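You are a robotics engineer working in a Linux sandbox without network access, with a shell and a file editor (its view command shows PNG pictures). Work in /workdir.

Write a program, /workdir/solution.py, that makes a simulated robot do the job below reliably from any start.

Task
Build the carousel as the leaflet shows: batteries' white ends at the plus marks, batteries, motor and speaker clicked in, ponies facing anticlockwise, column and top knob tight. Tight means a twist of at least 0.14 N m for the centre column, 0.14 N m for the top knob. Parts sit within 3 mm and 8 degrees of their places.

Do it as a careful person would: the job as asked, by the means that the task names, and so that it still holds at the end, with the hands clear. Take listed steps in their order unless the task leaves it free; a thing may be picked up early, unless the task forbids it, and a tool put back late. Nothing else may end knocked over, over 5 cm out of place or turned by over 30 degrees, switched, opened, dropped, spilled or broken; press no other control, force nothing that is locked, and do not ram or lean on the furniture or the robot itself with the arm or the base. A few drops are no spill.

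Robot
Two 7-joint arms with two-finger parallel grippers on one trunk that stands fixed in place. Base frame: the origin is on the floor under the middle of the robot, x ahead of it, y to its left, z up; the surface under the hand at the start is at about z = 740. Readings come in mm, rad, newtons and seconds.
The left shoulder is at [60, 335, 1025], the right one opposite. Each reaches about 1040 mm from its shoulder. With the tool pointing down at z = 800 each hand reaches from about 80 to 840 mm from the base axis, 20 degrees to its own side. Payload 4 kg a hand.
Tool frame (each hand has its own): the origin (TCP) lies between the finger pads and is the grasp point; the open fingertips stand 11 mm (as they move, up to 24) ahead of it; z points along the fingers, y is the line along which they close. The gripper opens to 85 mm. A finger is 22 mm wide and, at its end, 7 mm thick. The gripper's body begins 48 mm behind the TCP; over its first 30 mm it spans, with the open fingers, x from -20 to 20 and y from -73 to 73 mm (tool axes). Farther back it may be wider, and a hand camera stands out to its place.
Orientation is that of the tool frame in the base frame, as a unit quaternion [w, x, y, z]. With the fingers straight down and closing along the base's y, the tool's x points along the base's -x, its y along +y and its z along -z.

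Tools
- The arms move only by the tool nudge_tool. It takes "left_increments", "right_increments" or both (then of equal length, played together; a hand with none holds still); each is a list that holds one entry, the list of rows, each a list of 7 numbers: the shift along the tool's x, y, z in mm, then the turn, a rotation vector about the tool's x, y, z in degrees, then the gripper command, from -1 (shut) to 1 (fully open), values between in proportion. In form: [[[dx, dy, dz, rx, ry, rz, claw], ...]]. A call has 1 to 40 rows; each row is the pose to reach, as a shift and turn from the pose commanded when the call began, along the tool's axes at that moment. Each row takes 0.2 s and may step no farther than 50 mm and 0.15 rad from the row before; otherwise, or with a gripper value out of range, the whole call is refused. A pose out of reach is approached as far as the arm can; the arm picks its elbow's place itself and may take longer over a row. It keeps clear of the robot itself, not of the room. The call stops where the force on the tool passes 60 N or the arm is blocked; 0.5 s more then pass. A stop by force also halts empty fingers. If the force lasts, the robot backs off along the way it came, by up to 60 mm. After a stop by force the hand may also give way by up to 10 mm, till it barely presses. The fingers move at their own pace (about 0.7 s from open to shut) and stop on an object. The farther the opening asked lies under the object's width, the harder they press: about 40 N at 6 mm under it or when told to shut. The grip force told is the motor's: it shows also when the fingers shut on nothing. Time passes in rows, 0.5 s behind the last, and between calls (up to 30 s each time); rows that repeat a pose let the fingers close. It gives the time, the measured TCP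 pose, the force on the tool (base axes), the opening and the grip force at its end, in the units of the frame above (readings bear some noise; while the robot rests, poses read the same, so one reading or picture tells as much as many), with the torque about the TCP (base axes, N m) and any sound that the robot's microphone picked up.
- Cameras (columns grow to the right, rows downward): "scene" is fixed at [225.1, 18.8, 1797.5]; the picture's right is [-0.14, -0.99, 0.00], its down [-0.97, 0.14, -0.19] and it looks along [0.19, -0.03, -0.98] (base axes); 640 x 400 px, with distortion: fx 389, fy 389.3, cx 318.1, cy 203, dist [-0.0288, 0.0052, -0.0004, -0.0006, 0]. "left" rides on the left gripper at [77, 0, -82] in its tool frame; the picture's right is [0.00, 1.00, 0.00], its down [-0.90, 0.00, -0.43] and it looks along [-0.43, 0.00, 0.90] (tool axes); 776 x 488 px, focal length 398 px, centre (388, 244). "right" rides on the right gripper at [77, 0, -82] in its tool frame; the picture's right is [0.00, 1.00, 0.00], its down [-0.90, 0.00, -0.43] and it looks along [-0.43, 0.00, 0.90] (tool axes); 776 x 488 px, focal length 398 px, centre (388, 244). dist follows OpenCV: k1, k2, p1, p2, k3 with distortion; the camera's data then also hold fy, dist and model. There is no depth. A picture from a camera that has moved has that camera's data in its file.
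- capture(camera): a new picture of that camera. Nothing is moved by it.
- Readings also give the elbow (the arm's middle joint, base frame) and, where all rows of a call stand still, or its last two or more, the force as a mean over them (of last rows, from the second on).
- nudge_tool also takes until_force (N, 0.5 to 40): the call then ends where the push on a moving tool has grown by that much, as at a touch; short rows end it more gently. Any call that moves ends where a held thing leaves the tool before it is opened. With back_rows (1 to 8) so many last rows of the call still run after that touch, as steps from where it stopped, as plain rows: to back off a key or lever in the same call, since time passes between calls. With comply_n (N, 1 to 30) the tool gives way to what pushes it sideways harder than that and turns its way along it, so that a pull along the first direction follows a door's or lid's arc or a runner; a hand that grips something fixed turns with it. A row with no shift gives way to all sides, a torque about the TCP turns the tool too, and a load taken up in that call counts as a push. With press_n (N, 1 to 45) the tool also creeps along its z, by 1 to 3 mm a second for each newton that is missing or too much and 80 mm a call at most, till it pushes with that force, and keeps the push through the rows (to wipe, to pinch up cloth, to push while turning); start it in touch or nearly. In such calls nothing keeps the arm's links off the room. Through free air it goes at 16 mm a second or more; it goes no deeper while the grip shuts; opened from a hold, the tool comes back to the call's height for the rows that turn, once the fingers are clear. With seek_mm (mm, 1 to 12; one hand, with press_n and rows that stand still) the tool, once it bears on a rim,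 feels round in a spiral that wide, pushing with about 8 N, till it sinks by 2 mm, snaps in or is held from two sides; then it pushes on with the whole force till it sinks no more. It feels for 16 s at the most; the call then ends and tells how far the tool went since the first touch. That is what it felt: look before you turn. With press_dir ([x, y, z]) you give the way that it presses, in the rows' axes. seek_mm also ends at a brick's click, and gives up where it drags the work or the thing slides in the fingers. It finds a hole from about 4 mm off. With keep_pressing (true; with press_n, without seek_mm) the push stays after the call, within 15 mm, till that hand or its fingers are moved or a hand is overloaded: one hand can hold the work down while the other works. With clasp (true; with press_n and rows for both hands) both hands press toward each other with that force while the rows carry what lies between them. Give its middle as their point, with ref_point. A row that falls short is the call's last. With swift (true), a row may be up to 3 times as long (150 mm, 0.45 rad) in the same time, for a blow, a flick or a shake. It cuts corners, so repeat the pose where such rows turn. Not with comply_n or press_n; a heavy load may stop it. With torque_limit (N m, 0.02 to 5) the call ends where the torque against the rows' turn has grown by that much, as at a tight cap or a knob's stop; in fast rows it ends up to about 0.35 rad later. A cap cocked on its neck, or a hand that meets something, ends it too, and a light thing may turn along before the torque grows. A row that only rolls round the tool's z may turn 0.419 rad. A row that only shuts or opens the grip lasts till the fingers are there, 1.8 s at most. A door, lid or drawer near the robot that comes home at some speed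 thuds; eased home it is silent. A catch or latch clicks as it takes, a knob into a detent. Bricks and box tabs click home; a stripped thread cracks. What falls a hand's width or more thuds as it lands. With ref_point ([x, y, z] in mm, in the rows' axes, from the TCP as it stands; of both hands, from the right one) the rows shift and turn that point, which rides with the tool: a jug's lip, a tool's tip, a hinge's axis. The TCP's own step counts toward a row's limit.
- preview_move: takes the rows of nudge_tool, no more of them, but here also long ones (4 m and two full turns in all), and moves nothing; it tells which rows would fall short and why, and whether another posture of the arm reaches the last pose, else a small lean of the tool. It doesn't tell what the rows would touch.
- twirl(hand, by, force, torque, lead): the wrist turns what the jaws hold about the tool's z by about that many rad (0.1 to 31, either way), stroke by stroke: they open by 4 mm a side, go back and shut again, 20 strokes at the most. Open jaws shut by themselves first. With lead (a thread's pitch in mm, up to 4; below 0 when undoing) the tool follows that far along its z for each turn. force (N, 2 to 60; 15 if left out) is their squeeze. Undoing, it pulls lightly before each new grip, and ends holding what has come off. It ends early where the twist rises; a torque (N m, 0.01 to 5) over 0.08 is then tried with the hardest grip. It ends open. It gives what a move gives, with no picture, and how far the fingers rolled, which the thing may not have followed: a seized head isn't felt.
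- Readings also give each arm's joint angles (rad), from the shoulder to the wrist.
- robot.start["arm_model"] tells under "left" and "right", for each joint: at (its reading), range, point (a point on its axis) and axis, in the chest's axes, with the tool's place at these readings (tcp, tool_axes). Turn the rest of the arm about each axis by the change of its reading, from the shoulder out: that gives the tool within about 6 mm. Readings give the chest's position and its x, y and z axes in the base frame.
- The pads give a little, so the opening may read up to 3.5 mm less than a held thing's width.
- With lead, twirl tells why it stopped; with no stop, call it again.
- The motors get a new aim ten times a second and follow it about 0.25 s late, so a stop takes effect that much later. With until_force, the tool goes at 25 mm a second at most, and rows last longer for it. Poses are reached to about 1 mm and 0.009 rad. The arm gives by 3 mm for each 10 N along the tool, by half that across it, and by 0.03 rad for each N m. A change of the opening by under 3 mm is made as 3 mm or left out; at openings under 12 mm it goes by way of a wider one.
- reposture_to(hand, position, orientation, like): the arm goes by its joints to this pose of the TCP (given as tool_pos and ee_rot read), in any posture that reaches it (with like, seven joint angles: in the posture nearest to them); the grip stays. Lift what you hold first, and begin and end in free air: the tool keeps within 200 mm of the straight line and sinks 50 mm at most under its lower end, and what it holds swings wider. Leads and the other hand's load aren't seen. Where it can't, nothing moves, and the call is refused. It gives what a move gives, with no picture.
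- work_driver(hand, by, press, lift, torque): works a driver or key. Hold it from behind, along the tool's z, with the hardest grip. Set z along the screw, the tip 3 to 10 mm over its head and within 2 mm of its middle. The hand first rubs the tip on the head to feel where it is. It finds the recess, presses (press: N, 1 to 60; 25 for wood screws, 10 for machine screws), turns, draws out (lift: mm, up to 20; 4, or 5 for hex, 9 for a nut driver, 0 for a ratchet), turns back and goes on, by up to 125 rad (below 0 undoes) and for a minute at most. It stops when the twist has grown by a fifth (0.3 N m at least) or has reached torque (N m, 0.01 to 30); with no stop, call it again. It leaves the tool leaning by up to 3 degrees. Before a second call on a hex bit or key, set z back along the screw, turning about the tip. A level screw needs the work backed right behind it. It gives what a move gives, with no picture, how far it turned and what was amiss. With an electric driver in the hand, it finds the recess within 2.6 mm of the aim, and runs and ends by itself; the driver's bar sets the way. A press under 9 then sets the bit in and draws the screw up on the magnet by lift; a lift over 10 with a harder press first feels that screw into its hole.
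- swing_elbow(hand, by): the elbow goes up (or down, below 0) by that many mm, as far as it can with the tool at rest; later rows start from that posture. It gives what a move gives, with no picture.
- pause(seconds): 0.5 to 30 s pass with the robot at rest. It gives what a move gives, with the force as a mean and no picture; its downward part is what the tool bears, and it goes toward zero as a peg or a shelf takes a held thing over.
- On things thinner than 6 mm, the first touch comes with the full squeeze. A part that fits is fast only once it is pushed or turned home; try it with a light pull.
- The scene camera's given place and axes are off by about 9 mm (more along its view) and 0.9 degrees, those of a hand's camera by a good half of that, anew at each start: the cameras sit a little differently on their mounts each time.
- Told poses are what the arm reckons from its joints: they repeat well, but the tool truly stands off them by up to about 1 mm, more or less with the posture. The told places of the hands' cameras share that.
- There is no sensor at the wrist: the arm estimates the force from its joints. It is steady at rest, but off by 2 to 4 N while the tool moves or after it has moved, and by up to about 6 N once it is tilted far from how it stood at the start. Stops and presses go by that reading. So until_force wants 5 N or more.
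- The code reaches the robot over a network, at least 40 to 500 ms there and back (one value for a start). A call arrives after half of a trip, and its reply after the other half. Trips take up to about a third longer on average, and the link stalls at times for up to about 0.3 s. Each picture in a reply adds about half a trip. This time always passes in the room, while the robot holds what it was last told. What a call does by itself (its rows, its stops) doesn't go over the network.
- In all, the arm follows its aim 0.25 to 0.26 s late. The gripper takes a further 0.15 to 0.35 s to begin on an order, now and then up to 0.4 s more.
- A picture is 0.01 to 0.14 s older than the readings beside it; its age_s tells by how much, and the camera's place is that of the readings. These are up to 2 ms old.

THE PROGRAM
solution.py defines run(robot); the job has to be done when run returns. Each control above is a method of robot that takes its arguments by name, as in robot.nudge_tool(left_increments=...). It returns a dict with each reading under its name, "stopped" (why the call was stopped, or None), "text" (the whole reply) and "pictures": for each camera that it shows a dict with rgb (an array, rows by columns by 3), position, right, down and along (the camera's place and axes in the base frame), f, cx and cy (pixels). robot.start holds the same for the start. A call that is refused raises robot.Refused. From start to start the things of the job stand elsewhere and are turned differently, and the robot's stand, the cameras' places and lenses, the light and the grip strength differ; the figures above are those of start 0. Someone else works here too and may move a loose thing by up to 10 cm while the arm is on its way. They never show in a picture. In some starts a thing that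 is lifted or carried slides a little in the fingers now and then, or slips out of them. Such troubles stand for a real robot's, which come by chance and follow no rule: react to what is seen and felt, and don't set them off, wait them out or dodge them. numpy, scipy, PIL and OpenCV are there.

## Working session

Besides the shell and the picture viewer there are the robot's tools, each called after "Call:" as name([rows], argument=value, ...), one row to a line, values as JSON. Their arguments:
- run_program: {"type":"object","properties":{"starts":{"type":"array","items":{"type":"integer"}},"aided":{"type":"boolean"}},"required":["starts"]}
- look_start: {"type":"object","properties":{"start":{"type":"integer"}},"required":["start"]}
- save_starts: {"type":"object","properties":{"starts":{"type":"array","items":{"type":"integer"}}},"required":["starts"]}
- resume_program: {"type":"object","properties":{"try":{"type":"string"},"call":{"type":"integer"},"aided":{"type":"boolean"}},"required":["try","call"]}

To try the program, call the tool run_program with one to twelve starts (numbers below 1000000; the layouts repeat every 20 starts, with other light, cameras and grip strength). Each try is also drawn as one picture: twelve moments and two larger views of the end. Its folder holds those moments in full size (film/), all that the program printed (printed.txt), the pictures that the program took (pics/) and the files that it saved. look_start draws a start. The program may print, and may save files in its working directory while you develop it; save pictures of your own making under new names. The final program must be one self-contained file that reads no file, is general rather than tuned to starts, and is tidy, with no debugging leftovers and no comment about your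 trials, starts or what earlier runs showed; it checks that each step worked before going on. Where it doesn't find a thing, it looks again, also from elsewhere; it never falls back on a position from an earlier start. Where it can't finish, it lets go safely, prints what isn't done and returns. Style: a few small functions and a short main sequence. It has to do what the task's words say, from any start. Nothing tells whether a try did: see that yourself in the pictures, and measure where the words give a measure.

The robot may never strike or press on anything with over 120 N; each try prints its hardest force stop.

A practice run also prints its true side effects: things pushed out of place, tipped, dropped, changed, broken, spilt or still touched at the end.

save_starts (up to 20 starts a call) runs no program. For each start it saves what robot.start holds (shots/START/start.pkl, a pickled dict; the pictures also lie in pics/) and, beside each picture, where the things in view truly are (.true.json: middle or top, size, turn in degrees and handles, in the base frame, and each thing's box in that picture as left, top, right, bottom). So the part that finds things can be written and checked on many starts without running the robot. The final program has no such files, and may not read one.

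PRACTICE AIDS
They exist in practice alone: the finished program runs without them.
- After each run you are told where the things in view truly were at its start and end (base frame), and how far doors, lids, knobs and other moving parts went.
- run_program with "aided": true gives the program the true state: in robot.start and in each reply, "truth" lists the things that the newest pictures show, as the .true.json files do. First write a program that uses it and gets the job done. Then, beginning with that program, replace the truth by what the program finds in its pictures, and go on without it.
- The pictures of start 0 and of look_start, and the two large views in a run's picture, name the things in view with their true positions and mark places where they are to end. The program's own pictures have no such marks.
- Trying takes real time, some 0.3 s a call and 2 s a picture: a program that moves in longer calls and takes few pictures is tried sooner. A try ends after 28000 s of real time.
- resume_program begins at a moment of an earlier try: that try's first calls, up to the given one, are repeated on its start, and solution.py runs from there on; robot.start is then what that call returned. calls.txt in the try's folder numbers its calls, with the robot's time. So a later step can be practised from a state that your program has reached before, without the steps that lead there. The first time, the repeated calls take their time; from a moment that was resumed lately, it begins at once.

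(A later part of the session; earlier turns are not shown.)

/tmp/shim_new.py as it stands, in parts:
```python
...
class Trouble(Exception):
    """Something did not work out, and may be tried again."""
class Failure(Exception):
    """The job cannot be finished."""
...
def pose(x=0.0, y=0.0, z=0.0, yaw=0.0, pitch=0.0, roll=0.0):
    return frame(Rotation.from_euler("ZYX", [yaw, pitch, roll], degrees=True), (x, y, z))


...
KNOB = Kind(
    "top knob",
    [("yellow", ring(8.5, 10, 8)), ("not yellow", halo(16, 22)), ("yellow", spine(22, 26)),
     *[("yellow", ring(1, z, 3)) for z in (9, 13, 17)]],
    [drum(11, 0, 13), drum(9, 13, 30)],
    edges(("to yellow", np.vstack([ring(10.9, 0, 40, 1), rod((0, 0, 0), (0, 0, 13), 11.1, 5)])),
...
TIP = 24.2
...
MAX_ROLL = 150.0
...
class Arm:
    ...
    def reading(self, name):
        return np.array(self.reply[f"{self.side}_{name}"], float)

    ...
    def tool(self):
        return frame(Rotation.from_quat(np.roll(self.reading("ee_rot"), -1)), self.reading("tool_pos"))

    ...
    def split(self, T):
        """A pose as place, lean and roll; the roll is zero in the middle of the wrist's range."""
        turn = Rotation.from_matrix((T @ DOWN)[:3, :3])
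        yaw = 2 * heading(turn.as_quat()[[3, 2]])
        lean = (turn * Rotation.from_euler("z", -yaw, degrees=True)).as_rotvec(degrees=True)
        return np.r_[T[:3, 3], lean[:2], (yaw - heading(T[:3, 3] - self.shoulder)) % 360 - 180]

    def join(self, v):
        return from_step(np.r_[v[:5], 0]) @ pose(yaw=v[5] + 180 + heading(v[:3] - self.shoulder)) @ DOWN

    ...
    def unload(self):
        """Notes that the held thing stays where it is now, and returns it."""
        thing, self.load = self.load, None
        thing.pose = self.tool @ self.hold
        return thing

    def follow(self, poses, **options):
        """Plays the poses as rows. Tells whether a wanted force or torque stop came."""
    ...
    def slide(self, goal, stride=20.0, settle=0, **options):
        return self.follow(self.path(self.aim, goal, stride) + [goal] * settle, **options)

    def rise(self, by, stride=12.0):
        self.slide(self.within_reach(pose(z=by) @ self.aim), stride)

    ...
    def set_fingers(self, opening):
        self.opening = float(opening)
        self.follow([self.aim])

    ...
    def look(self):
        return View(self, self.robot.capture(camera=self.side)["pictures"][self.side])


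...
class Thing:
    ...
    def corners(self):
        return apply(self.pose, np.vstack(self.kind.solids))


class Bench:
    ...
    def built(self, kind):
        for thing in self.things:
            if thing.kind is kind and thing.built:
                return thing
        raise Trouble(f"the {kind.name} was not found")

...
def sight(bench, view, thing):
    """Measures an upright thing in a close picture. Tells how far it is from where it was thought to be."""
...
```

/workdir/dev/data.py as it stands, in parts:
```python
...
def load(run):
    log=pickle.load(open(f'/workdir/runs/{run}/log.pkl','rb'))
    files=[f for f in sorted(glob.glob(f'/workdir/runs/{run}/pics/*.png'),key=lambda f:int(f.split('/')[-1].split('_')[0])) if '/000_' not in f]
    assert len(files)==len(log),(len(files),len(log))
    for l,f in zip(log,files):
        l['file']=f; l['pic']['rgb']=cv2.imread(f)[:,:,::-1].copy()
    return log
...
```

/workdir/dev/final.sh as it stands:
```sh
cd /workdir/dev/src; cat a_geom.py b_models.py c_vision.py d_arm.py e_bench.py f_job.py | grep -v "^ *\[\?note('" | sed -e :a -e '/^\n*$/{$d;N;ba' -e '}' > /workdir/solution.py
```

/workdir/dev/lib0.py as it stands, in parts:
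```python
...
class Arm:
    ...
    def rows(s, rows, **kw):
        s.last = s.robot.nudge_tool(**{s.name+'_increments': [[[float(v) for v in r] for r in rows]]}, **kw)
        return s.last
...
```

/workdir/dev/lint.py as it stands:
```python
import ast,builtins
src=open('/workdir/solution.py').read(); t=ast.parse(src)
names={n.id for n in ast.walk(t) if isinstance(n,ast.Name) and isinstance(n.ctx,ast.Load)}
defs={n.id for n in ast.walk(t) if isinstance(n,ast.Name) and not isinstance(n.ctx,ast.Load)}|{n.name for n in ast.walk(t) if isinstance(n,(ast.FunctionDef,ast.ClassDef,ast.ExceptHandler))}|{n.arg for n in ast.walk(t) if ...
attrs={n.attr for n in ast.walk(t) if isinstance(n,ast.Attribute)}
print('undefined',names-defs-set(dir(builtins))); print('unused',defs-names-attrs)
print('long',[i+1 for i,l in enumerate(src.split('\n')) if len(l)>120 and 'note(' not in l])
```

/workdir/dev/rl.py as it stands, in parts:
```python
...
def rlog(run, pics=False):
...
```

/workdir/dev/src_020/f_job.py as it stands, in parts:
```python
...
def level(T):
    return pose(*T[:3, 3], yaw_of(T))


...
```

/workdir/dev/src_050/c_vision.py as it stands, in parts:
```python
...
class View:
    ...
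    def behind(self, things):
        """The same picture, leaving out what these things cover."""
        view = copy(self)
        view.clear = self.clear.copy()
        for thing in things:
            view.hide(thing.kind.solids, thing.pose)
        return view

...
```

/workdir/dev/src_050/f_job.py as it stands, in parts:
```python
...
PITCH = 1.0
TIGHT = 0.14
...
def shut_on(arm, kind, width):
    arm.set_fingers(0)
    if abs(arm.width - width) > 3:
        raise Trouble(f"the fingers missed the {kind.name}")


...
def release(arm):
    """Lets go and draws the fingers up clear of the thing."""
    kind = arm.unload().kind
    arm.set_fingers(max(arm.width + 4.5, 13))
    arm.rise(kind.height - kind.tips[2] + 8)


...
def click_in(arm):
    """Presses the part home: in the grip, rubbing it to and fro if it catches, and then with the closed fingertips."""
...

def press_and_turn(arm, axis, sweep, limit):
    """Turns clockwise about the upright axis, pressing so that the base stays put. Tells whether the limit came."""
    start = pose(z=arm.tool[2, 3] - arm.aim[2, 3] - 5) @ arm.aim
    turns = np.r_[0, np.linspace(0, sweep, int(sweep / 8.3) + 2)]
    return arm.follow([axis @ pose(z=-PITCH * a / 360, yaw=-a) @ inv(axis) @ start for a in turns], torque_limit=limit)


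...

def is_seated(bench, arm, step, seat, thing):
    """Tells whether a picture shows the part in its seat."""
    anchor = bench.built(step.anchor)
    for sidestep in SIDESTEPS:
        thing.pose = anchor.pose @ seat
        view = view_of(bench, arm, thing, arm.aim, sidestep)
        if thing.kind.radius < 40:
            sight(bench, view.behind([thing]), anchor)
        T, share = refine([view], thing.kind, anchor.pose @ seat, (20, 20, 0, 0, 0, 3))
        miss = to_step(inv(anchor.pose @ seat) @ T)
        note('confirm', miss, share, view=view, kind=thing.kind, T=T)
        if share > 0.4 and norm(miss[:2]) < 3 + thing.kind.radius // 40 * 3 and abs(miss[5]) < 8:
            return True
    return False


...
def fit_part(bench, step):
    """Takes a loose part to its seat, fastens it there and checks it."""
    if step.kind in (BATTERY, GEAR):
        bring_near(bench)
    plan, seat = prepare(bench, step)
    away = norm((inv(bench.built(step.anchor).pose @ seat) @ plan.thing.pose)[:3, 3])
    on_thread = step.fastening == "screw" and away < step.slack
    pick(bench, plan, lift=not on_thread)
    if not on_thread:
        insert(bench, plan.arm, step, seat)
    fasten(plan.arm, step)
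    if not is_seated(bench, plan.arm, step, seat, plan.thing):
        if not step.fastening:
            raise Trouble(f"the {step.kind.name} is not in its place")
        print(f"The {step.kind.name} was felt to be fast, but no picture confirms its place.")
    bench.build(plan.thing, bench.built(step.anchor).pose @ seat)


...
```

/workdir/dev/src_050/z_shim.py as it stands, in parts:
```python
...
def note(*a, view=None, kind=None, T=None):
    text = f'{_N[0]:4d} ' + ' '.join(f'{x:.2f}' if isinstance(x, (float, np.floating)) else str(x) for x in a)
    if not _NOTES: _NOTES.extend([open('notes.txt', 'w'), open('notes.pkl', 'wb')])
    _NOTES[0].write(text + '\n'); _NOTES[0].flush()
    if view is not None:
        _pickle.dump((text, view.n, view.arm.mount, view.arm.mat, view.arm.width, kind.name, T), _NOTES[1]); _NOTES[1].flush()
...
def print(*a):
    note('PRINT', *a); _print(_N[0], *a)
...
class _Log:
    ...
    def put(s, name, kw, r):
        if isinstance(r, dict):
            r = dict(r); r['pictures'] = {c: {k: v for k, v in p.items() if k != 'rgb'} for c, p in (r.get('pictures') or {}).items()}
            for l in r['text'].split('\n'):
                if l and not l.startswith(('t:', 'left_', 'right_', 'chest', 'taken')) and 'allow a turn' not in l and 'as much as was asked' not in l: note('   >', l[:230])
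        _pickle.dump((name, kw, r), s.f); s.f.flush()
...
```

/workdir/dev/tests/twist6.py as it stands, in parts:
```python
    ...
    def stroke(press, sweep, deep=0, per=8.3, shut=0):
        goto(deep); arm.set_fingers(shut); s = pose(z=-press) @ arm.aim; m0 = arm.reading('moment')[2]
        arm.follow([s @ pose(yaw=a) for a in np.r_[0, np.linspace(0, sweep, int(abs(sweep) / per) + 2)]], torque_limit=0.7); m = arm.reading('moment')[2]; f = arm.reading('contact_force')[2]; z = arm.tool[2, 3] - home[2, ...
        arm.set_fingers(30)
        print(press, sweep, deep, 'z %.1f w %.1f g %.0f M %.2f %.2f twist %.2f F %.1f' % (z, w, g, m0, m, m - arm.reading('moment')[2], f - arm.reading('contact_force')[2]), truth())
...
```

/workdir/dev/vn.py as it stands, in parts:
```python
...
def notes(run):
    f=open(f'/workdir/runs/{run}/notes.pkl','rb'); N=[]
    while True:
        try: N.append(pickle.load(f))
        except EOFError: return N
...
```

```bash
cd /workdir/dev && cat ed.py && cat > /tmp/e1.py <<'EOF'
from ed import *
s=open('src/f_job.py').read()
a=s.index('def press_and_turn'); b=s.index('def is_seated')
new='''def press_and_turn(arm, axis, sweep, limit=0.7, press=5):
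    """Turns clockwise about the upright axis, pressing so that the base stays put. Tells whether the limit came."""
    start = pose(z=arm.tool[2, 3] - arm.aim[2, 3] - press) @ arm.aim
    turns = np.r_[0, np.linspace(0, sweep, int(sweep / 8.3) + 2)]
    return arm.follow([axis @ pose(z=-PITCH * a / 360, yaw=-a) @ inv(axis) @ start for a in turns], torque_limit=limit)


def proven_twist(twists):
    """The mean twist of the last strokes, if it shows that the part is tight. Fewer readings need a wider margin."""
    for number, margin in ((2, 1.5), (4, 1.15), (7, 1.0)):
        if (mean := sum(twists[-number:]) / number) > margin * TIGHT:
            return mean
    return 0.0


def grip_anew(arm, kind, axis, height):
    """Centres the open fingers on the axis, winds the wrist back if need be and shuts them."""
    roll = arm.split(arm.aim)[5]
    for goal in [roll] if roll > -60 else [roll, MAX_ROLL - 5]:
        arm.slide(arm.join(np.r_[axis[:2, 3], height, 0, 0, goal]))
    shut_on(arm, kind, kind.width)


def screw_down(bench, arm, anchor):
    """Turns the part stroke by stroke till it is tight. The twist is the torque that goes when the fingers open.

    The base may creep, so it is looked at after each stroke. The fingers slip on the short knob unless their tips
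    are braced on the canopy's hub; the weaker the grip, the harder they have to bear on it.
    """
    axis, height = inv(anchor.pose) @ level(arm.aim @ arm.hold), arm.tool[2, 3]
    kind, thing, twists, braced = arm.load.kind, arm.unload(), [0.0], False
    for _ in range(40):
        roll, stiff = arm.split(arm.aim)[5], braced or max(twists[-2:]) > 0.5 * TIGHT
        if braced:
            press_and_turn(arm, anchor.pose @ axis, 35, press=max(8, 30 - arm.reading("grasp_force") / 2))
        elif stiff or press_and_turn(arm, anchor.pose @ axis, max(1, roll + MAX_ROLL - 20), 0.22):
            press_and_turn(arm, anchor.pose @ axis, 45 if stiff and twists[-1] < 1.5 * TIGHT else 15)
        height -= PITCH * (roll - arm.split(arm.aim)[5]) / 360 * (not stiff)
        loaded = arm.reading("moment")[2]
        arm.set_fingers(kind.width + 8)
        twists.append(loaded - arm.reading("moment")[2])
        note('stroke', roll, arm.split(arm.tool)[[2, 5]], height, braced, 'twist', twists[-1])
        if twist := proven_twist(twists):
            print(f"The {kind.name} is tight, at a twist of {twist:.2f} N m.")
            arm.rise(height - arm.aim[2, 3] + kind.height - kind.tips[2] + 10)
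            return
        sight(bench, arm.look().behind([thing]), anchor)
        braced = kind is KNOB and sum(twists[-4:]) / 4 > 0.6 * TIGHT
        grip_anew(arm, kind, anchor.pose @ axis, anchor.corners[:, 2].max() + TIP + 3 if braced else height)
    raise Trouble(f"the {kind.name} did not get tight")


def fasten(bench, arm, step):
    """Clicks or screws the part in, and lets it go. A part that may be on its thread is not picked up again."""
    if step.fastening == "click":
        click_in(arm)
    elif step.fastening == "screw":
        try:
            screw_down(bench, arm, bench.built(step.anchor))
        except Trouble as trouble:
            raise Failure(trouble) from trouble
    else:
        release(arm)


'''
s=s[:a]+new+s[b:]
s=s.replace("    fasten(plan.arm, step)","    fasten(bench, plan.arm, step)")
open('src/f_job.py','w').write(s)
EOF
PYTHONPATH=. python /tmp/e1.py; cat src/z_shim.py; cat build.sh; cat mkr.py; sed -n '/^class View/,/^def /p' src/c_vision.py
```

```text
import re
def sub(f,a,b,n=1):
    p=f'/workdir/dev/src/{f}.py'; s=open(p).read(); assert s.count(a)>=1,('missing',a); assert n==0 or s.count(a)==n,('many',a,s.count(a)); open(p,'w').write(s.replace(a,b))
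def between(f,a,b,new):
    p=f'/workdir/dev/src/{f}.py'; s=open(p).read(); i=s.index(a); j=s.index(b,i+1) if b else len(s); open(p,'w').write(s[:i]+new+s[j:])


# ---- practice shim ----
import pickle as _pickle, traceback as _tb
np.set_printoptions(precision=2, suppress=True, linewidth=200)
_N = [0]; _NOTES = []
def note(*a, view=None, kind=None, T=None):
    text = f'{_N[0]:4d} ' + ' '.join(f'{x:.2f}' if isinstance(x, (float, np.floating)) else str(x) for x in a)
    if not _NOTES: _NOTES.extend([open('notes.txt', 'w'), open('notes.pkl', 'wb')])
    _NOTES[0].write(text + '\n'); _NOTES[0].flush()
    if view is not None:
        _pickle.dump((text, view.n, view.arm.mount, view.arm.mat, view.arm.width, kind.name, T), _NOTES[1]); _NOTES[1].flush()
_print = print
def print(*a):
    note('PRINT', *a); _print(_N[0], *a)
_vinit = View.__init__
def _vi(s, *a):
    _vinit(s, *a); s.n = _N[0]
View.__init__ = _vi
def debug_hold(arm):
    arm.look()
class _Log:
    def __init__(s, robot):
        s.r = robot; s.Refused = robot.Refused; s.start = robot.start; s.f = open('log.pkl', 'wb')
        s.put('start', {}, robot.start)
    def put(s, name, kw, r):
        if isinstance(r, dict):
            r = dict(r); r['pictures'] = {c: {k: v for k, v in p.items() if k != 'rgb'} for c, p in (r.get('pictures') or {}).items()}
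            for l in r['text'].split('\n'):
                if l and not l.startswith(('t:', 'left_', 'right_', 'chest', 'taken')) and 'allow a turn' not in l and 'as much as was asked' not in l: note('   >', l[:230])
        _pickle.dump((name, kw, r), s.f); s.f.flush()
    def __getattr__(s, name):
        def call(**kw):
            _N[0] += 1
            try: r = getattr(s.r, name)(**kw)
            except s.Refused as e:
                s.put(name, kw, str(e)); raise
            s.put(name, kw, r); return r
        return call
_run = run
def run(robot):
    try: _run(_Log(robot))
    except Trouble as e: print('TROUBLE', e)
cd /workdir/dev/src; cat a_geom.py b_models.py c_vision.py d_arm.py e_bench.py f_job.py ${1:+../tests/$1.py} z_shim.py > /workdir/solution.py
# mkr.py run call step [nsteps]: build that resumes a step after a drop, with the bench set up from the logged truth
from vn import *
import subprocess
run,c,si=sys.argv[1],int(sys.argv[2]),int(sys.argv[3]); L=rlog(run); s=L[0][2]
subprocess.run(['sh','/workdir/dev/build.sh'])
mounts={L[n[1]][1]['camera']:n[2].tolist() for n in notes(run)}
for side,st in re.findall(r'calib (\w+) \w+ \[(.*?)\]',open(f'/workdir/runs/{run}/notes.txt').read()): mounts.setdefault(side,from_step(np.array(st.split(),float)).tolist())
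def last(name):
    for k in range(c+8,0,-1):
        ts=[t for t in L[k][2].get('truth',[]) if NAMES.get(t['name'],[0])[0]==name] if isinstance(L[k][2],dict) else []
        if ts: return max(ts,key=lambda t:t['tilt'])
anch={n:tpose(last(n))[1].tolist() for n in ('base','turntable','canopy')}
me=last(STEPS[si].kind.name)['centre']
am={k:{'point':np.array(v['point']).tolist()} for k,v in s['arm_model'].items() if k in('left','right')}
open('/workdir/solution.py','a').write(f'''
EXTRA={{'arm_model':{am!r},'chest position':{list(map(float,s['chest position']))!r}}}
def _run(robot):
    robot.start.update(EXTRA); bench=Bench(robot); A={anch!r}
    for a in bench.arms: a.mount=np.array({mounts!r}[a.side]); a.opening=max(13,a.width)
    bench.things=[Thing(BASE,np.array(A['base']),True)]; bench.home=bench.things[0].pose
    for st in STEPS[:{si}]:
        T=bench.built(st.anchor).pose@st.seat
        if st.kind is TURNTABLE: T=nearest_turn(TURNTABLE,pose(*T[:3,3],yaw_of(np.array(A['turntable']))),T)
        bench.things.append(Thing(st.kind,T,True))
    kind=STEPS[{si}].kind
    bench.things.append(Thing(kind,pose(*{me!r})@pose(z=-kind.height/2),handled=True))
    survey(bench,PARTS+FIXTURES)
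    try:
        for st in STEPS[{si}:{si}+{int((sys.argv[4:] or [1])[0])}]: persist(bench,fit_part,st)
        print('step done')
    except Failure as f: print('FAILED',f)
''')
class View:
    """A picture of a hand camera. The camera's told place is steadier than the tool's, so it gives that too."""

    def __init__(self, arm, picture):
        axes = np.array([picture["right"], picture["down"], picture["along"]]).T
        self.arm, self.focal = arm, picture["f"]
        self.told = frame(Rotation.from_matrix(axes), picture["position"])
        arm.brackets.append(to_step(inv(arm.tool) @ self.told))
        self.tool = self.told @ inv(from_step(np.mean(arm.brackets, axis=0)))
        self.rgb = cv2.GaussianBlur(picture["rgb"].astype(np.float32), (0, 0), 0.6)
        self.features = colour_features(self.rgb)
        self.glare = np.clip((self.rgb[..., :2].min(-1) - 238) / 10, 0, 1)
        self.size = np.array(self.rgb.shape[1::-1])
        self.clear = np.zeros(self.rgb.shape[:2], np.uint8)
        self.clear[4:-4, 4:-4] = 1
        self.hide(finger_solids(arm.width), self.tool)

    @property
    def camera(self):
        return self.told @ self.arm.mount

    def project(self, points):
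        q = apply(inv(self.camera), points)
        return q[..., :2] / np.maximum(q[..., 2:], 5.0) * self.focal + (self.size - 1) / 2

    def hide(self, solids, T):
        for solid in solids:
            hull = cv2.convexHull(self.project(apply(T, solid)).round().astype(np.int32))
            cv2.fillConvexPoly(self.clear, hull, 0)
            cv2.polylines(self.clear, [hull], True, 0, 4)

    def behind(self, things):
        """The same picture, leaving out what these things cover."""
        view = copy(self)
        view.clear = self.clear.copy()
        for thing in things:
            view.hide(thing.kind.solids, thing.pose)
        return view

    def cells(self, pixels):
        column, row = np.moveaxis(np.clip(pixels + 0.5, 0, self.size - 1).astype(int), -1, 0)
        return row, column

    def faces(self, points, facing):
        return (unit(self.camera[:3, 3] - points) * facing).sum(-1) >= 0.03 * norm(facing, axis=-1)

    def match(self, colour, cells, clipped=0.9):
        """How well these pixels match the colour, from 0 to 1. Clipped pixels may be of any light colour."""
        if colour.startswith("not "):
            return 1 - self.match(colour[4:], cells, 0.5)
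        if "|" in colour:
            return np.max([self.match(one, cells, clipped) for one in colour.split("|")], axis=0)
        mean, spread = np.float32(COLOURS[colour]).reshape(2, 3)
        distance = ((self.features[cells] - (self.arm.mat + mean)) / spread) ** 2 @ np.ones(3, np.float32)
        match = 1 / (1 + (distance / 3) ** 3)
        return match + (clipped - match) * self.glare[cells] if mean[2] > 0.1 else match


def spot_match(views, colour, spots, poses):
```

```bash
cd /workdir/dev && sh final.sh && python lint.py && sh build.sh
```

```text
undefined set()
unused {'run', '__init__', '_'}
long []
```

Call:
run_program(starts=[216,201,213,217], aided=true)

```text
start 216: the program ran to its end; ended at 975 s after 452 calls; force stops 0; side effects: none; picture: runs/058_start216/film.png
truly, at the start (base frame, mm): carousel base middle [588.0, 94.0, 768.0], turned -105.0 degrees; crown gear middle [381.0, -200.0, 748.0], turned 165.0 degrees; turntable middle [627.0, 325.0, 748.0], turned -34.0 degrees; pony middle [331.0, 269.0, 787.0], turned -87.0 degrees; pony middle [335.0, 203.0, 787.0], turned -87.0 degrees; pony middle [338.0, 137.0, 787.0], turned -87.0 degrees; pony middle [381.0, 271.0, 787.0], turned -87.0 degrees; pony middle [385.0, 205.0, 787.0], turned -87.0 degrees; pony middle [388.0, 139.0, 787.0], turned -87.0 degrees; striped canopy middle [600.0, -154.0, 760.0], turned -76.0 degrees; collar middle [468.0, -150.0, 744.0], turned 171.0 degrees; battery middle [501.0, -376.0, 747.0], turned 150.0 degrees; battery middle [391.0, -278.0, 747.0], turned 90.0 degrees; carousel motor middle [407.0, -32.0, 747.0], turned 101.0 degrees; speaker middle [443.0, 110.0, 746.0], turned 165.0 degrees; centre column middle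 [665.0, -296.0, 801.0], turned -95.0 degrees
truly, at the end (base frame, mm): carousel base middle [588.0, 81.0, 768.0], turned -116.0 degrees; turntable middle [587.0, 81.0, 778.0], turned -57.0 degrees; striped canopy middle [587.0, 81.0, 872.0], turned -61.0 degrees; collar middle [588.0, 80.0, 896.0], turned -174.0 degrees; centre column middle [588.0, 81.0, 847.0], turned -82.0 degrees; top knob middle [588.0, 81.0, 915.0], turned -150.0 degrees; bridge plate middle [497.0, -595.0, 746.0], turned -93.0 degrees; green plug middle [527.0, 630.0, 747.0], turned -90.0 degrees; winch case middle [597.0, -590.0, 763.0], turned -88.0 degrees
203 The centre column is tight, at a twist of 0.23 N m.
450 Giving up, as the arm fell short of its goal. Not done: top knob.

start 201: the program ran to its end; ended at 1502 s after 598 calls; force stops 0; side effects: none; picture: runs/058_start201/film.png
truly, at the start (base frame, mm): carousel base middle [625.0, 18.0, 768.0], turned -85.0 degrees; crown gear middle [476.0, 26.0, 748.0], turned -24.0 degrees; turntable middle [667.0, 214.0, 748.0], turned 76.0 degrees; pony middle [403.0, 296.0, 787.0], turned -54.0 degrees; pony middle [441.0, 243.0, 787.0], turned -54.0 degrees; pony middle [480.0, 189.0, 787.0], turned -54.0 degrees; pony middle [443.0, 325.0, 787.0], turned -54.0 degrees; pony middle [482.0, 272.0, 787.0], turned -54.0 degrees; pony middle [521.0, 218.0, 787.0], turned -54.0 degrees; striped canopy middle [650.0, -198.0, 760.0], turned -99.0 degrees; collar middle [490.0, -68.0, 744.0], turned 60.0 degrees; battery middle [480.0, -345.0, 747.0], turned 27.0 degrees; battery middle [504.0, -263.0, 747.0], turned -17.0 degrees; carousel motor middle [482.0, 94.0, 747.0], turned -47.0 degrees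; speaker middle [429.0, 93.0, 746.0], turned 80.0 degrees; centre column middle [668.0, -349.0, 801.0], turned -56.0 degrees
truly, at the end (base frame, mm): carousel base middle [621.0, 15.0, 768.0], turned -90.0 degrees; turntable middle [622.0, 15.0, 778.0], turned 90.0 degrees; pony middle [622.0, -39.0, 816.0], turned 1.0 degrees; pony middle [575.0, -12.0, 816.0], turned -59.0 degrees; striped canopy middle [622.0, 14.0, 872.0], turned -92.0 degrees; collar middle [622.0, 15.0, 896.0], turned 72.0 degrees; centre column middle [621.0, 15.0, 847.0], turned -47.0 degrees; top knob middle [621.0, 15.0, 915.0], turned 75.0 degrees; green plug middle [577.0, 580.0, 747.0], turned -90.0 degrees; bridge plate middle [547.0, -645.0, 746.0], turned -93.0 degrees; winch case middle [647.0, -640.0, 763.0], turned -88.0 degrees; pony stand middle [461.0, 257.0, 747.0], turned -54.0 degrees
145 Trouble: the fingers missed the turntable.
242 The centre column is tight, at a twist of 0.26 N m.
272 Trouble: the pony slipped out of the fingers.
596 Giving up, as the arm fell short of its goal. Not done: top knob.

start 213: the program ran to its end; ended at 1103 s after 502 calls; force stops 0; side effects: none; picture: runs/058_start213/film.png
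truly, at the start (base frame, mm): carousel base middle [539.0, 146.0, 768.0], turned 81.0 degrees; crown gear middle [383.0, -9.0, 748.0], turned -1.0 degrees; turntable middle [532.0, 365.0, 748.0], turned -85.0 degrees; pony middle [297.0, 335.0, 787.0], turned -93.0 degrees; pony middle [294.0, 269.0, 787.0], turned -93.0 degrees; pony middle [291.0, 203.0, 787.0], turned -93.0 degrees; pony middle [346.0, 333.0, 787.0], turned -93.0 degrees; pony middle [344.0, 267.0, 787.0], turned -93.0 degrees; pony middle [341.0, 201.0, 787.0], turned -93.0 degrees; striped canopy middle [618.0, -83.0, 760.0], turned -90.0 degrees; collar middle [450.0, -160.0, 744.0], turned -21.0 degrees; battery middle [376.0, -139.0, 747.0], turned -66.0 degrees; battery middle [473.0, -51.0, 751.0], turned 31.0 degrees; carousel motor middle [285.0, 52.0, 747.0], turned 45.0 degrees; speaker middle [375.0, 127.0, 746.0], turned -17.0 degrees; centre column middle [602.0, -217.0, 801.0], turned -93.0 degrees
truly, at the end (base frame, mm): carousel base middle [547.0, 133.0, 768.0], turned 59.0 degrees; turntable middle [547.0, 133.0, 778.0], turned -61.0 degrees; striped canopy middle [548.0, 132.0, 872.0], turned -65.0 degrees; collar middle [547.0, 132.0, 896.0], turned 8.0 degrees; centre column middle [547.0, 133.0, 847.0], turned -104.0 degrees; top knob middle [547.0, 133.0, 915.0], turned 82.0 degrees; bridge plate middle [447.0, -495.0, 746.0], turned -93.0 degrees; winch case middle [547.0, -490.0, 763.0], turned -88.0 degrees; green plug middle [477.0, 730.0, 747.0], turned -90.0 degrees; pony stand middle [318.0, 268.0, 747.0], turned -92.0 degrees
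260 The centre column is tight, at a twist of 0.27 N m.
497 The top knob is tight, at a twist of 0.27 N m.
501 The carousel is built.

start 217: the program ran to its end; ended at 1183 s after 455 calls; force stops 0; side effects: none; picture: runs/058_start217/film.png
truly, at the start (base frame, mm): carousel base middle [555.0, 71.0, 768.0], turned -180.0 degrees; crown gear middle [477.0, -344.0, 748.0], turned 164.0 degrees; turntable middle [570.0, 329.0, 748.0], turned -127.0 degrees; pony middle [357.0, 323.0, 787.0], turned -80.0 degrees; pony middle [369.0, 258.0, 787.0], turned -80.0 degrees; pony middle [380.0, 193.0, 787.0], turned -80.0 degrees; pony middle [407.0, 332.0, 787.0], turned -80.0 degrees; pony middle [418.0, 267.0, 787.0], turned -80.0 degrees; pony middle [429.0, 202.0, 787.0], turned -80.0 degrees; striped canopy middle [540.0, -154.0, 760.0], turned -95.0 degrees; collar middle [291.0, -309.0, 744.0], turned 25.0 degrees; battery middle [349.0, 51.0, 747.0], turned 84.0 degrees; battery middle [277.0, -144.0, 747.0], turned -55.0 degrees; carousel motor middle [424.0, -21.0, 747.0], turned 178.0 degrees; speaker middle [412.0, 56.0, 746.0], turned 123.0 degrees; centre column middle [630.0, -300.0, 801.0], turned -80.0 degrees
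truly, at the end (base frame, mm): carousel base middle [581.0, 74.0, 768.0], turned 163.0 degrees; striped canopy middle [582.0, 74.0, 872.0], turned -81.0 degrees; collar middle [582.0, 75.0, 896.0], turned 64.0 degrees; top knob middle [581.0, 74.0, 915.0], turned -169.0 degrees; bridge plate middle [447.0, -595.0, 746.0], turned -93.0 degrees; green plug middle [477.0, 630.0, 747.0], turned -90.0 degrees; winch case middle [547.0, -590.0, 763.0], turned -88.0 degrees; pony stand middle [393.0, 263.0, 747.0], turned -80.0 degrees
229 The centre column is tight, at a twist of 0.27 N m.
453 Giving up, as the arm fell short of its goal. Not done: top knob.
```

```bash
cd /workdir/dev && cat > kn.py <<'EOF'
# kn.py run a b : strokes with truth
from rl import *
import sys
L=rlog(sys.argv[1]); a=int(sys.argv[2]); b=int(sys.argv[3]) if len(sys.argv)>3 else len(L)
N={}
for l in open(f'/workdir/runs/{sys.argv[1]}/notes.txt'):
    N.setdefault(int(l.split()[0]) if l.split()[0].isdigit() else -1,[]).append(l.rstrip()[5:150])
for k in range(a if a>0 else len(L)+a,min(b,len(L))):
    n,kw,r=L[k]
    if n=='nudge_tool' and isinstance(r,dict):
        s='left' if 'left_increments' in kw else 'right'; rows=np.array(kw[s+'_increments'][0]); y={t['name']:t for t in r.get('truth',[])}
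        c=y.get('striped canopy') or y.get('turntable'); bs=y.get('carousel base'); kb=y.get('top knob') if 'striped canopy' in y and y['striped canopy']['centre'][2]>800 else y.get('centre column')
        if c and c['centre'][2]<770: c=y.get('turntable')
        print(k,len(rows),'dz %5.1f cl %5.2f'%(rows[-1,2],rows[-1,6]),'S' if r['stopped'] else ' ',np.array(r[s+'_tool_pos']),'w',r[s+'_grip_width'],r[s+'_grasp_force'],'F',np.array(r[s+'_contact_force']),'M',r[s+'_moment'][2],'|',c and c['centre'][:2],bs and bs['yaw'],kb and c and (kb['yaw']-c['yaw'])%360)
    for l in N.get(k,[]): print('        ',l)
EOF
python kn.py 058_start216 -42; python kn.py 058_start217 -26;  python kn.py 058_start201 -26
```

```text
         sight canopy 0.56 0.74 [-0.48 -0.39  0.    0.    0.   -0.02]
412 1 dz  -4.4 cl -0.29   [585.4  83.9 926.7] w 30.7 0.1 F [-2.5  0.4 -2.8] M 0.02 | [586.0, 85.0] -112.0 None
413 35 dz  -0.6 cl -0.29   [585.2  84.4 928.1] w 30.7 0.1 F [ 0.1 -0.5 -1.3] M 0.11 | [586.0, 85.0] -112.0 None
414 1 dz   0.0 cl -1.00   [584.9  85.1 927.8] w 21.5 26.0 F [ 0.8  0.9 -1.1] M 0.13 | [585.0, 85.0] -112.0 None
415 36 dz   6.1 cl -1.00   [585.3  84.  926.3] w 21.5 25.5 F [-2.1  1.1  3.5] M 0.03 | [585.0, 84.0] -112.0 None
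416 1 dz   0.0 cl -0.29   [585.3  83.9 926.2] w 30.7 0.2 F [-2.2  1.1 -2.6] M 0.03 | [585.0, 84.0] -112.0 None
         stroke 144.69 [ 926.2  -129.94] 926.50 False twist 0.00
         sight canopy 0.55 0.74 [-0.52 -0.52  0.    0.    0.   -0.01]
418 1 dz  -4.5 cl -0.29   [584.9  82.5 925.5] w 30.7 0.1 F [-0.7  0.4 -0.4] M 0.07 | [585.0, 84.0] -112.0 None
419 35 dz  -1.0 cl -0.29   [585.3  83.5 927. ] w 30.7 0.0 F [-1.6 -0.4  0.3] M -0.01 | [585.0, 84.0] -112.0 None
420 1 dz   0.0 cl -1.00   [585.2  84.3 927.1] w 21.8 25.8 F [-2.   1.8  0.6] M -0.01 | [585.0, 84.0] -112.0 None
421 36 dz   5.7 cl -1.00 S [585.5  84.6 926.6] w 21.5 25.7 F [-2.3  2.  -1.5] M 0.21 | [585.0, 84.0] -112.0 None
            > stopped in row 14 (right hand): the torque grew by the amount asked; the commanded pose is now the measured one
422 4 dz   5.0 cl -1.00   [585.5  84.8 926.6] w 21.5 25.5 F [-1.  -1.5  6.4] M 0.06 | [585.0, 84.0] -112.0 None
423 1 dz   0.0 cl -0.29   [585.4  84.7 926.5] w 30.0 0.1 F [-0.1 -0.9  0. ] M 0.05 | [585.0, 84.0] -112.0 None
         stroke 144.98 [926.5   37.82] 926.20 False twist 0.01
         sight canopy 0.54 0.77 [ 0.38 -0.39  0.    0.    0.    0.06]
425 1 dz  -4.6 cl -0.29   [586.2  83.  926.2] w 30.0 0.1 F [-1.6  0.3  1.3] M 0.09 | [585.0, 84.0] -112.0 None
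426 1 dz   0.0 cl -1.00   [585.3  83.3 926.1] w 21.5 26.2 F [-1.3  0.2  1.5] M 0.04 | [585.0, 84.0] -112.0 None
427 23 dz   5.6 cl -1.00 S [585.4  84.  924.7] w 21.5 25.4 F [-0.9  0.3 -0.3] M -0.04 | [585.0, 84.0] -112.0 None
            > stopped in row 9 (right hand): the torque grew by the amount asked; the commanded pose is now the measured one
428 4 dz   5.0 cl -1.00   [585.8  84.6 924.4] w 21.8 25.8 F [-2.2 -0.2  4.2] M 0.18 | [585.0, 84.0] -112.0 None
429 1 dz   0.0 cl -0.29   [585.8  84.5 924.4] w 30.0 0.0 F [-1.8  0.1 -1.1] M 0.06 | [585.0, 84.0] -112.0 None
         stroke 37.98 [924.4  -21.59] 926.03 False twist 0.12
         sight canopy 0.53 0.73 [-0.28 -0.28  0.    0.    0.   -0.86]
431 1 dz  -6.4 cl -0.29   [585.5  82.9 926. ] w 30.0 0.1 F [-2.1  1.2 -0.5] M 0.03 | [585.0, 84.0] -112.0 None
432 1 dz   0.0 cl -1.00   [585.   83.8 926.3] w 21.8 25.8 F [-1.2  1.5 -1.2] M -0.04 | [585.0, 84.0] -112.0 None
433 8 dz   4.8 cl -1.00   [586.5  83.6 924.4] w 21.8 26.2 F [-1.1  2.5  3. ] M 0.17 | [585.0, 84.0] -112.0 None
434 1 dz   0.0 cl -0.29   [585.9  83.2 921.3] w 30.0 0.0 F [-2.3 -0.4  0.4] M 0.02 | [585.0, 84.0] -112.0 None
         stroke -22.08 [921.3  -66.89] 926.03 False twist 0.15
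         sight canopy 0.54 0.71 [-0.57 -0.27  0.    0.    0.   -0.86]
436 1 dz  -4.9 cl -0.29   [585.3  82.1 926.6] w 30.0 0.0 F [-2.5  0.1 -2.9] M -0.03 | [585.0, 84.0] -112.0 None
437 27 dz   0.6 cl -0.29   [585.6  82.4 925.4] w 30.0 0.0 F [-0.7  0.2  0.2] M 0.02 | [585.0, 84.0] -112.0 None
438 1 dz   0.0 cl -1.00   [585.6  83.1 925.5] w 21.5 25.8 F [-1.4  2.8  1. ] M 0.01 | [585.0, 83.0] -112.0 None
439 8 dz   5.0 cl -1.00   [586.2  82.2 923.7] w 21.8 26.1 F [-0.2  1.5  1.2] M 0.21 | [587.0, 81.0] -115.0 None
440 1 dz   0.0 cl -0.29   [585.6  82.  920.5] w 30.0 0.2 F [ 0.9 -0.5 -0.6] M 0.19 | [587.0, 81.0] -115.0 None
         stroke 145.07 [920.5   99.97] 926.03 False twist 0.02
         sight canopy 0.53 0.70 [ 0.68 -2.48  0.    0.    0.   -3.33]
442 1 dz  -5.7 cl -0.29   [587.3  80.4 926. ] w 30.0 0.0 F [ 0.2  0.5 -2.8] M 0.16 | [587.0, 81.0] -115.0 None
443 1 dz   0.0 cl -1.00   [587.9  80.9 926.2] w 21.8 25.6 F [-0.5  1.9 -2.4] M 0.19 | [587.0, 81.0] -115.0 None
444 8 dz   4.9 cl -1.00   [587.4  79.6 924.2] w 21.8 25.6 F [-2.4  0.3  2.7] M 0.14 | [587.0, 80.0] -116.0 None
445 1 dz   0.0 cl -0.29   [587.7  80.6 921.2] w 30.0 0.0 F [-2.8 -0.2 -0.7] M -0.01 | [587.0, 80.0] -116.0 None
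         stroke 100.17 [921.2   54.78] 926.03 False twist 0.15
         sight canopy 0.55 0.72 [-0.69 -0.76  0.    0.    0.   -1.78]
447 1 dz   1.9 cl -0.29   [587.   79.4 919.4] w 30.0 0.1 F [-0.8 -0.1 -0.3] M -0.1 | [587.0, 80.0] -116.0 None
448 1 dz   0.0 cl -1.00   [587.   79.8 919.7] w 21.8 25.1 F [ 1.4 -0.1  0.1] M -0.07 | [587.0, 80.0] -116.0 None
449 7 dz  17.2 cl -1.00   [586.4  79.3 915.4] w 21.5 25.6 F [-6.2 -5.1 15.6] M 0.28 | [587.0, 81.0] -116.0 None
450 1 dz   0.0 cl -0.29   [586.3  79.2 915.4] w 30.3 0.1 F [-2.1 -0.1 -0.9] M 0.12 | [587.0, 81.0] -116.0 None
         PRINT Giving up, as the arm fell short of its goal. Not done: top knob.
451 3 dz -72.0 cl -0.29   [587.   79.4 973.8] w 30.3 0.0 F [-2.5  0.3 -0.1] M 0.07 | [587.0, 81.0] -116.0 None
452 22 dz -56.9 cl -0.29   [ 370.  -560.3 1028.9] w 30.3 0.1 F [-0.5  2.3 -2.1] M -0.08 | [587.0, 81.0] -116.0 None
430 1 dz   0.0 cl -0.29   [574.6  68.9 927.4] w 29.9 0.0 F [-0.4  0.6 -1.4] M -0.08 | [575.0, 69.0] 169.0 None
         stroke 145.39 [ 927.4 -130.3] 927.60 False twist 0.01
         sight canopy 0.55 0.60 [ 1.17 -1.19  0.    0.    0.   -0.87]
432 1 dz  -5.0 cl -0.29   [575.6  69.3 927.5] w 29.9 0.0 F [ 0.  -0.6 -1. ] M -0.07 | [575.0, 69.0] 169.0 None
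433 35 dz  -0.1 cl -0.29   [574.9  68.4 928. ] w 29.9 0.0 F [ 0.5  1.5 -1. ] M 0.02 | [575.0, 69.0] 169.0 None
434 1 dz  -0.0 cl -1.00   [574.2  68.1 928.1] w 22.1 30.5 F [-2.6  0.8 -0.8] M -0.06 | [575.0, 69.0] 169.0 None
435 36 dz   5.7 cl -1.00 S [575.8  70.7 927.4] w 22.1 30.7 F [-1.7  0.8  0.1] M -0.13 | [577.0, 70.0] 169.0 None
            > stopped in row 23 (left hand): the torque grew by the amount asked; the commanded pose is now the measured one
436 4 dz   5.0 cl -1.00   [576.6  69.8 927.1] w 21.8 30.5 F [-1.7  0.2  6.8] M 0.12 | [577.0, 70.0] 168.0 None
437 1 dz   0.0 cl -0.29   [576.5  69.8 927.1] w 30.3 0.2 F [-1.3 -0.4 -0.1] M -0.01 | [577.0, 70.0] 168.0 None
         stroke 145.25 [927.1  -33.25] 927.11 False twist 0.13
         sight canopy 0.19 0.75 [ 2.29 -2.45  0.    0.    0.   -1.32]
439 1 dz  -4.7 cl -0.29   [578.1  70.3 926.8] w 30.3 0.2 F [-2.5 -0.3 -1.4] M 0.01 | [577.0, 70.0] 168.0 None
440 1 dz   0.0 cl -1.00   [576.9  69.4 927.1] w 21.8 31.1 F [-4.2  0.1 -1. ] M -0.01 | [577.0, 70.0] 168.0 None
441 8 dz   4.8 cl -1.00   [578.2  69.9 925.8] w 22.1 30.8 F [-0.7  1.3  2.1] M 0.13 | [580.0, 72.0] 166.0 None
442 1 dz   0.0 cl -0.29   [577.   69.6 922.8] w 29.9 0.0 F [-0.4 -0.2 -0.7] M -0.06 | [580.0, 72.0] 166.0 None
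         stroke -33.37 [922.8  -78.37] 927.11 False twist 0.19
         sight canopy 0.44 0.64 [ 2.33 -1.91  0.    0.    0.   -3.6 ]
444 1 dz  -5.1 cl -0.29   [579.7  72.  927.9] w 29.9 0.1 F [-1.   2.6 -0.5] M 0.0 | [580.0, 72.0] 166.0 None
445 28 dz   0.8 cl -0.29   [580.3  71.4 926.8] w 29.9 0.0 F [1.1 0.6 0.8] M -0.01 | [580.0, 72.0] 166.0 None
446 1 dz   0.0 cl -1.00   [579.6  71.2 926.8] w 22.1 31.2 F [-2.6 -1.7 -0.1] M -0.1 | [580.0, 73.0] 166.0 None
447 8 dz   5.1 cl -1.00   [580.4  73.6 924.6] w 22.1 30.6 F [-1.1  1.1  3.3] M 0.14 | [582.0, 74.0] 163.0 None
448 1 dz   0.0 cl -0.29   [580.   72.  921.7] w 29.9 0.1 F [-1.3  0.4 -0.9] M -0.06 | [582.0, 74.0] 163.0 None
         stroke 145.26 [921.7  100.39] 927.11 False twist 0.20
         sight canopy 0.26 0.78 [ 2.67 -0.94  0.    0.    0.   -3.09]
450 1 dz   2.5 cl -0.29   [581.6  75.6 918.9] w 29.9 0.1 F [-0.4  0.6 -0.8] M 0.04 | [582.0, 74.0] 163.0 None
451 1 dz   0.0 cl -1.00   [581.3  75.4 918.9] w 22.1 31.1 F [-1.7 -0.6 -1.7] M -0.03 | [582.0, 74.0] 163.0 None
452 7 dz  14.5 cl -1.00   [583.2  75.9 915.5] w 21.8 30.7 F [-6.4  1.8 16.5] M 0.22 | [582.0, 74.0] 163.0 None
453 1 dz   0.0 cl -0.29   [583.3  76.  915.6] w 29.9 0.1 F [-1.2  0.1  0.2] M 0.05 | [582.0, 74.0] 163.0 None
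         PRINT Giving up, as the arm fell short of its goal. Not done: top knob.
454 3 dz -70.9 cl -0.29   [582.   75.6 975.8] w 29.9 0.1 F [ 0.1  0.5 -0.4] M -0.08 | [582.0, 74.0] 163.0 None
455 18 dz -52.2 cl -0.29   [ 372.8  560.8 1030.4] w 29.9 0.1 F [-1.1  0.6  0.7] M -0.04 | [582.0, 74.0] 163.0 None
573 4 dz   5.0 cl -1.00   [620.7  19.1 926.5] w 21.6 23.7 F [-2.5 -1.3  5.2] M 0.05 | [623.0, 17.0] -87.0 None
574 1 dz   0.0 cl -0.29   [620.7  19.1 926.5] w 29.6 0.1 F [ 0.4 -1.  -1.5] M 0.03 | [623.0, 17.0] -87.0 None
         stroke 145.35 [926.5  119.13] 927.32 False twist 0.02
         sight canopy 0.53 0.80 [ 0.26 -0.17  0.    0.    0.    0.01]
576 1 dz  -5.9 cl -0.29   [620.9  16.6 927.5] w 30.0 0.1 F [ 0.8 -0.4 -0.9] M -0.06 | [623.0, 17.0] -87.0 None
577 1 dz   0.0 cl -1.00   [621.   17.8 928. ] w 21.6 23.4 F [ 2.2  1.9 -0.7] M -0.04 | [622.0, 16.0] -87.0 None
578 33 dz   5.2 cl -1.00 S [620.4  17.9 927. ] w 21.6 24.0 F [ 0.1 -1.2 -0.2] M -0.05 | [622.0, 16.0] -87.0 None
            > stopped in row 16 (right hand): the torque grew by the amount asked; the commanded pose is now the measured one
579 4 dz   5.0 cl -1.00   [621.   18.5 926.2] w 21.6 23.1 F [ 0.3 -1.3  3.5] M 0.2 | [622.0, 16.0] -87.0 None
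580 1 dz   0.0 cl -0.29   [621.   18.5 926.2] w 30.0 0.1 F [ 1.3 -0.7 -1.1] M 0.08 | [622.0, 16.0] -87.0 None
         stroke 119.32 [926.2   -0.05] 926.99 False twist 0.12
         sight canopy 0.55 0.82 [-0.98  0.45  0.    0.    0.   -0.74]
582 1 dz  -5.0 cl -0.29   [619.6  17.7 927. ] w 30.0 0.0 F [ 1.4 -0.2 -1. ] M 0.0 | [622.0, 16.0] -87.0 None
583 1 dz   0.0 cl -1.00   [619.6  17.5 926.5] w 21.6 23.9 F [ 1.1  0.3 -1.3] M 0.02 | [622.0, 16.0] -87.0 None
584 8 dz   5.6 cl -1.00   [621.5  18.2 925.1] w 22.0 23.6 F [-0.4 -1.2  4.3] M -0.01 | [622.0, 16.0] -87.0 None
585 1 dz   0.0 cl -0.29   [621.6  18.1 925.2] w 30.0 0.0 F [ 0.2 -1.5  0.3] M -0.12 | [622.0, 16.0] -87.0 None
         stroke -0.06 [925.2  -44.67] 926.99 False twist 0.11
         sight canopy 0.55 0.81 [-0.09 -0.09  0.    0.    0.   -0.46]
587 1 dz  -5.6 cl -0.29   [620.8  16.3 927.2] w 30.0 0.1 F [ 0.4 -1.4 -1. ] M 0.02 | [622.0, 16.0] -87.0 None
588 1 dz   0.0 cl -1.00   [620.3  17.7 927.5] w 22.0 23.9 F [ 1.3  1.  -0.2] M -0.04 | [622.0, 16.0] -87.0 None
589 8 dz   4.8 cl -1.00   [620.4  16.1 925.5] w 22.0 23.9 F [0.5 0.4 3.8] M 0.18 | [622.0, 14.0] -90.0 None
590 1 dz   0.0 cl -0.29   [619.8  15.2 922.2] w 30.0 0.1 F [ 0.5 -1.1 -0.3] M 0.0 | [622.0, 14.0] -90.0 None
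         stroke -45.03 [922.2  -89.82] 926.99 False twist 0.18
         sight canopy 0.54 0.89 [-1.84 -0.57  0.    0.    0.   -2.55]
592 1 dz   3.2 cl -0.29   [618.6  14.9 919.7] w 30.0 0.1 F [-0.2 -1.4  1. ] M -0.02 | [622.0, 14.0] -90.0 None
593 30 dz   0.5 cl -0.29   [619.8  14.9 918.3] w 30.0 0.1 F [ 1.7 -0.2  1.3] M -0.03 | [622.0, 14.0] -90.0 None
594 1 dz   0.0 cl -1.00   [619.8  15.9 918.5] w 21.6 23.9 F [2.2 2.9 1.6] M 0.08 | [622.0, 14.0] -90.0 None
595 7 dz  17.9 cl -1.00   [623.8  13.8 915.3] w 21.6 24.3 F [ 3.9 -2.5 16.4] M 0.15 | [622.0, 14.0] -90.0 None
596 1 dz  -0.0 cl -0.29   [623.9  13.7 915.4] w 30.4 0.0 F [ 1.7 -2.  -0.3] M -0.13 | [622.0, 14.0] -90.0 None
         PRINT Giving up, as the arm fell short of its goal. Not done: top knob.
597 3 dz -74.6 cl -0.29   [619.4  15.  974.9] w 30.4 0.2 F [ 1.9 -0.4 -0.4] M -0.12 | [622.0, 14.0] -90.0 None
598 29 dz -57.7 cl -0.29   [ 369.9 -560.4 1031.4] w 30.4 0.0 F [-0.5 -1.5 -0.3] M -0.07 | [622.0, 14.0] -90.0 None
```

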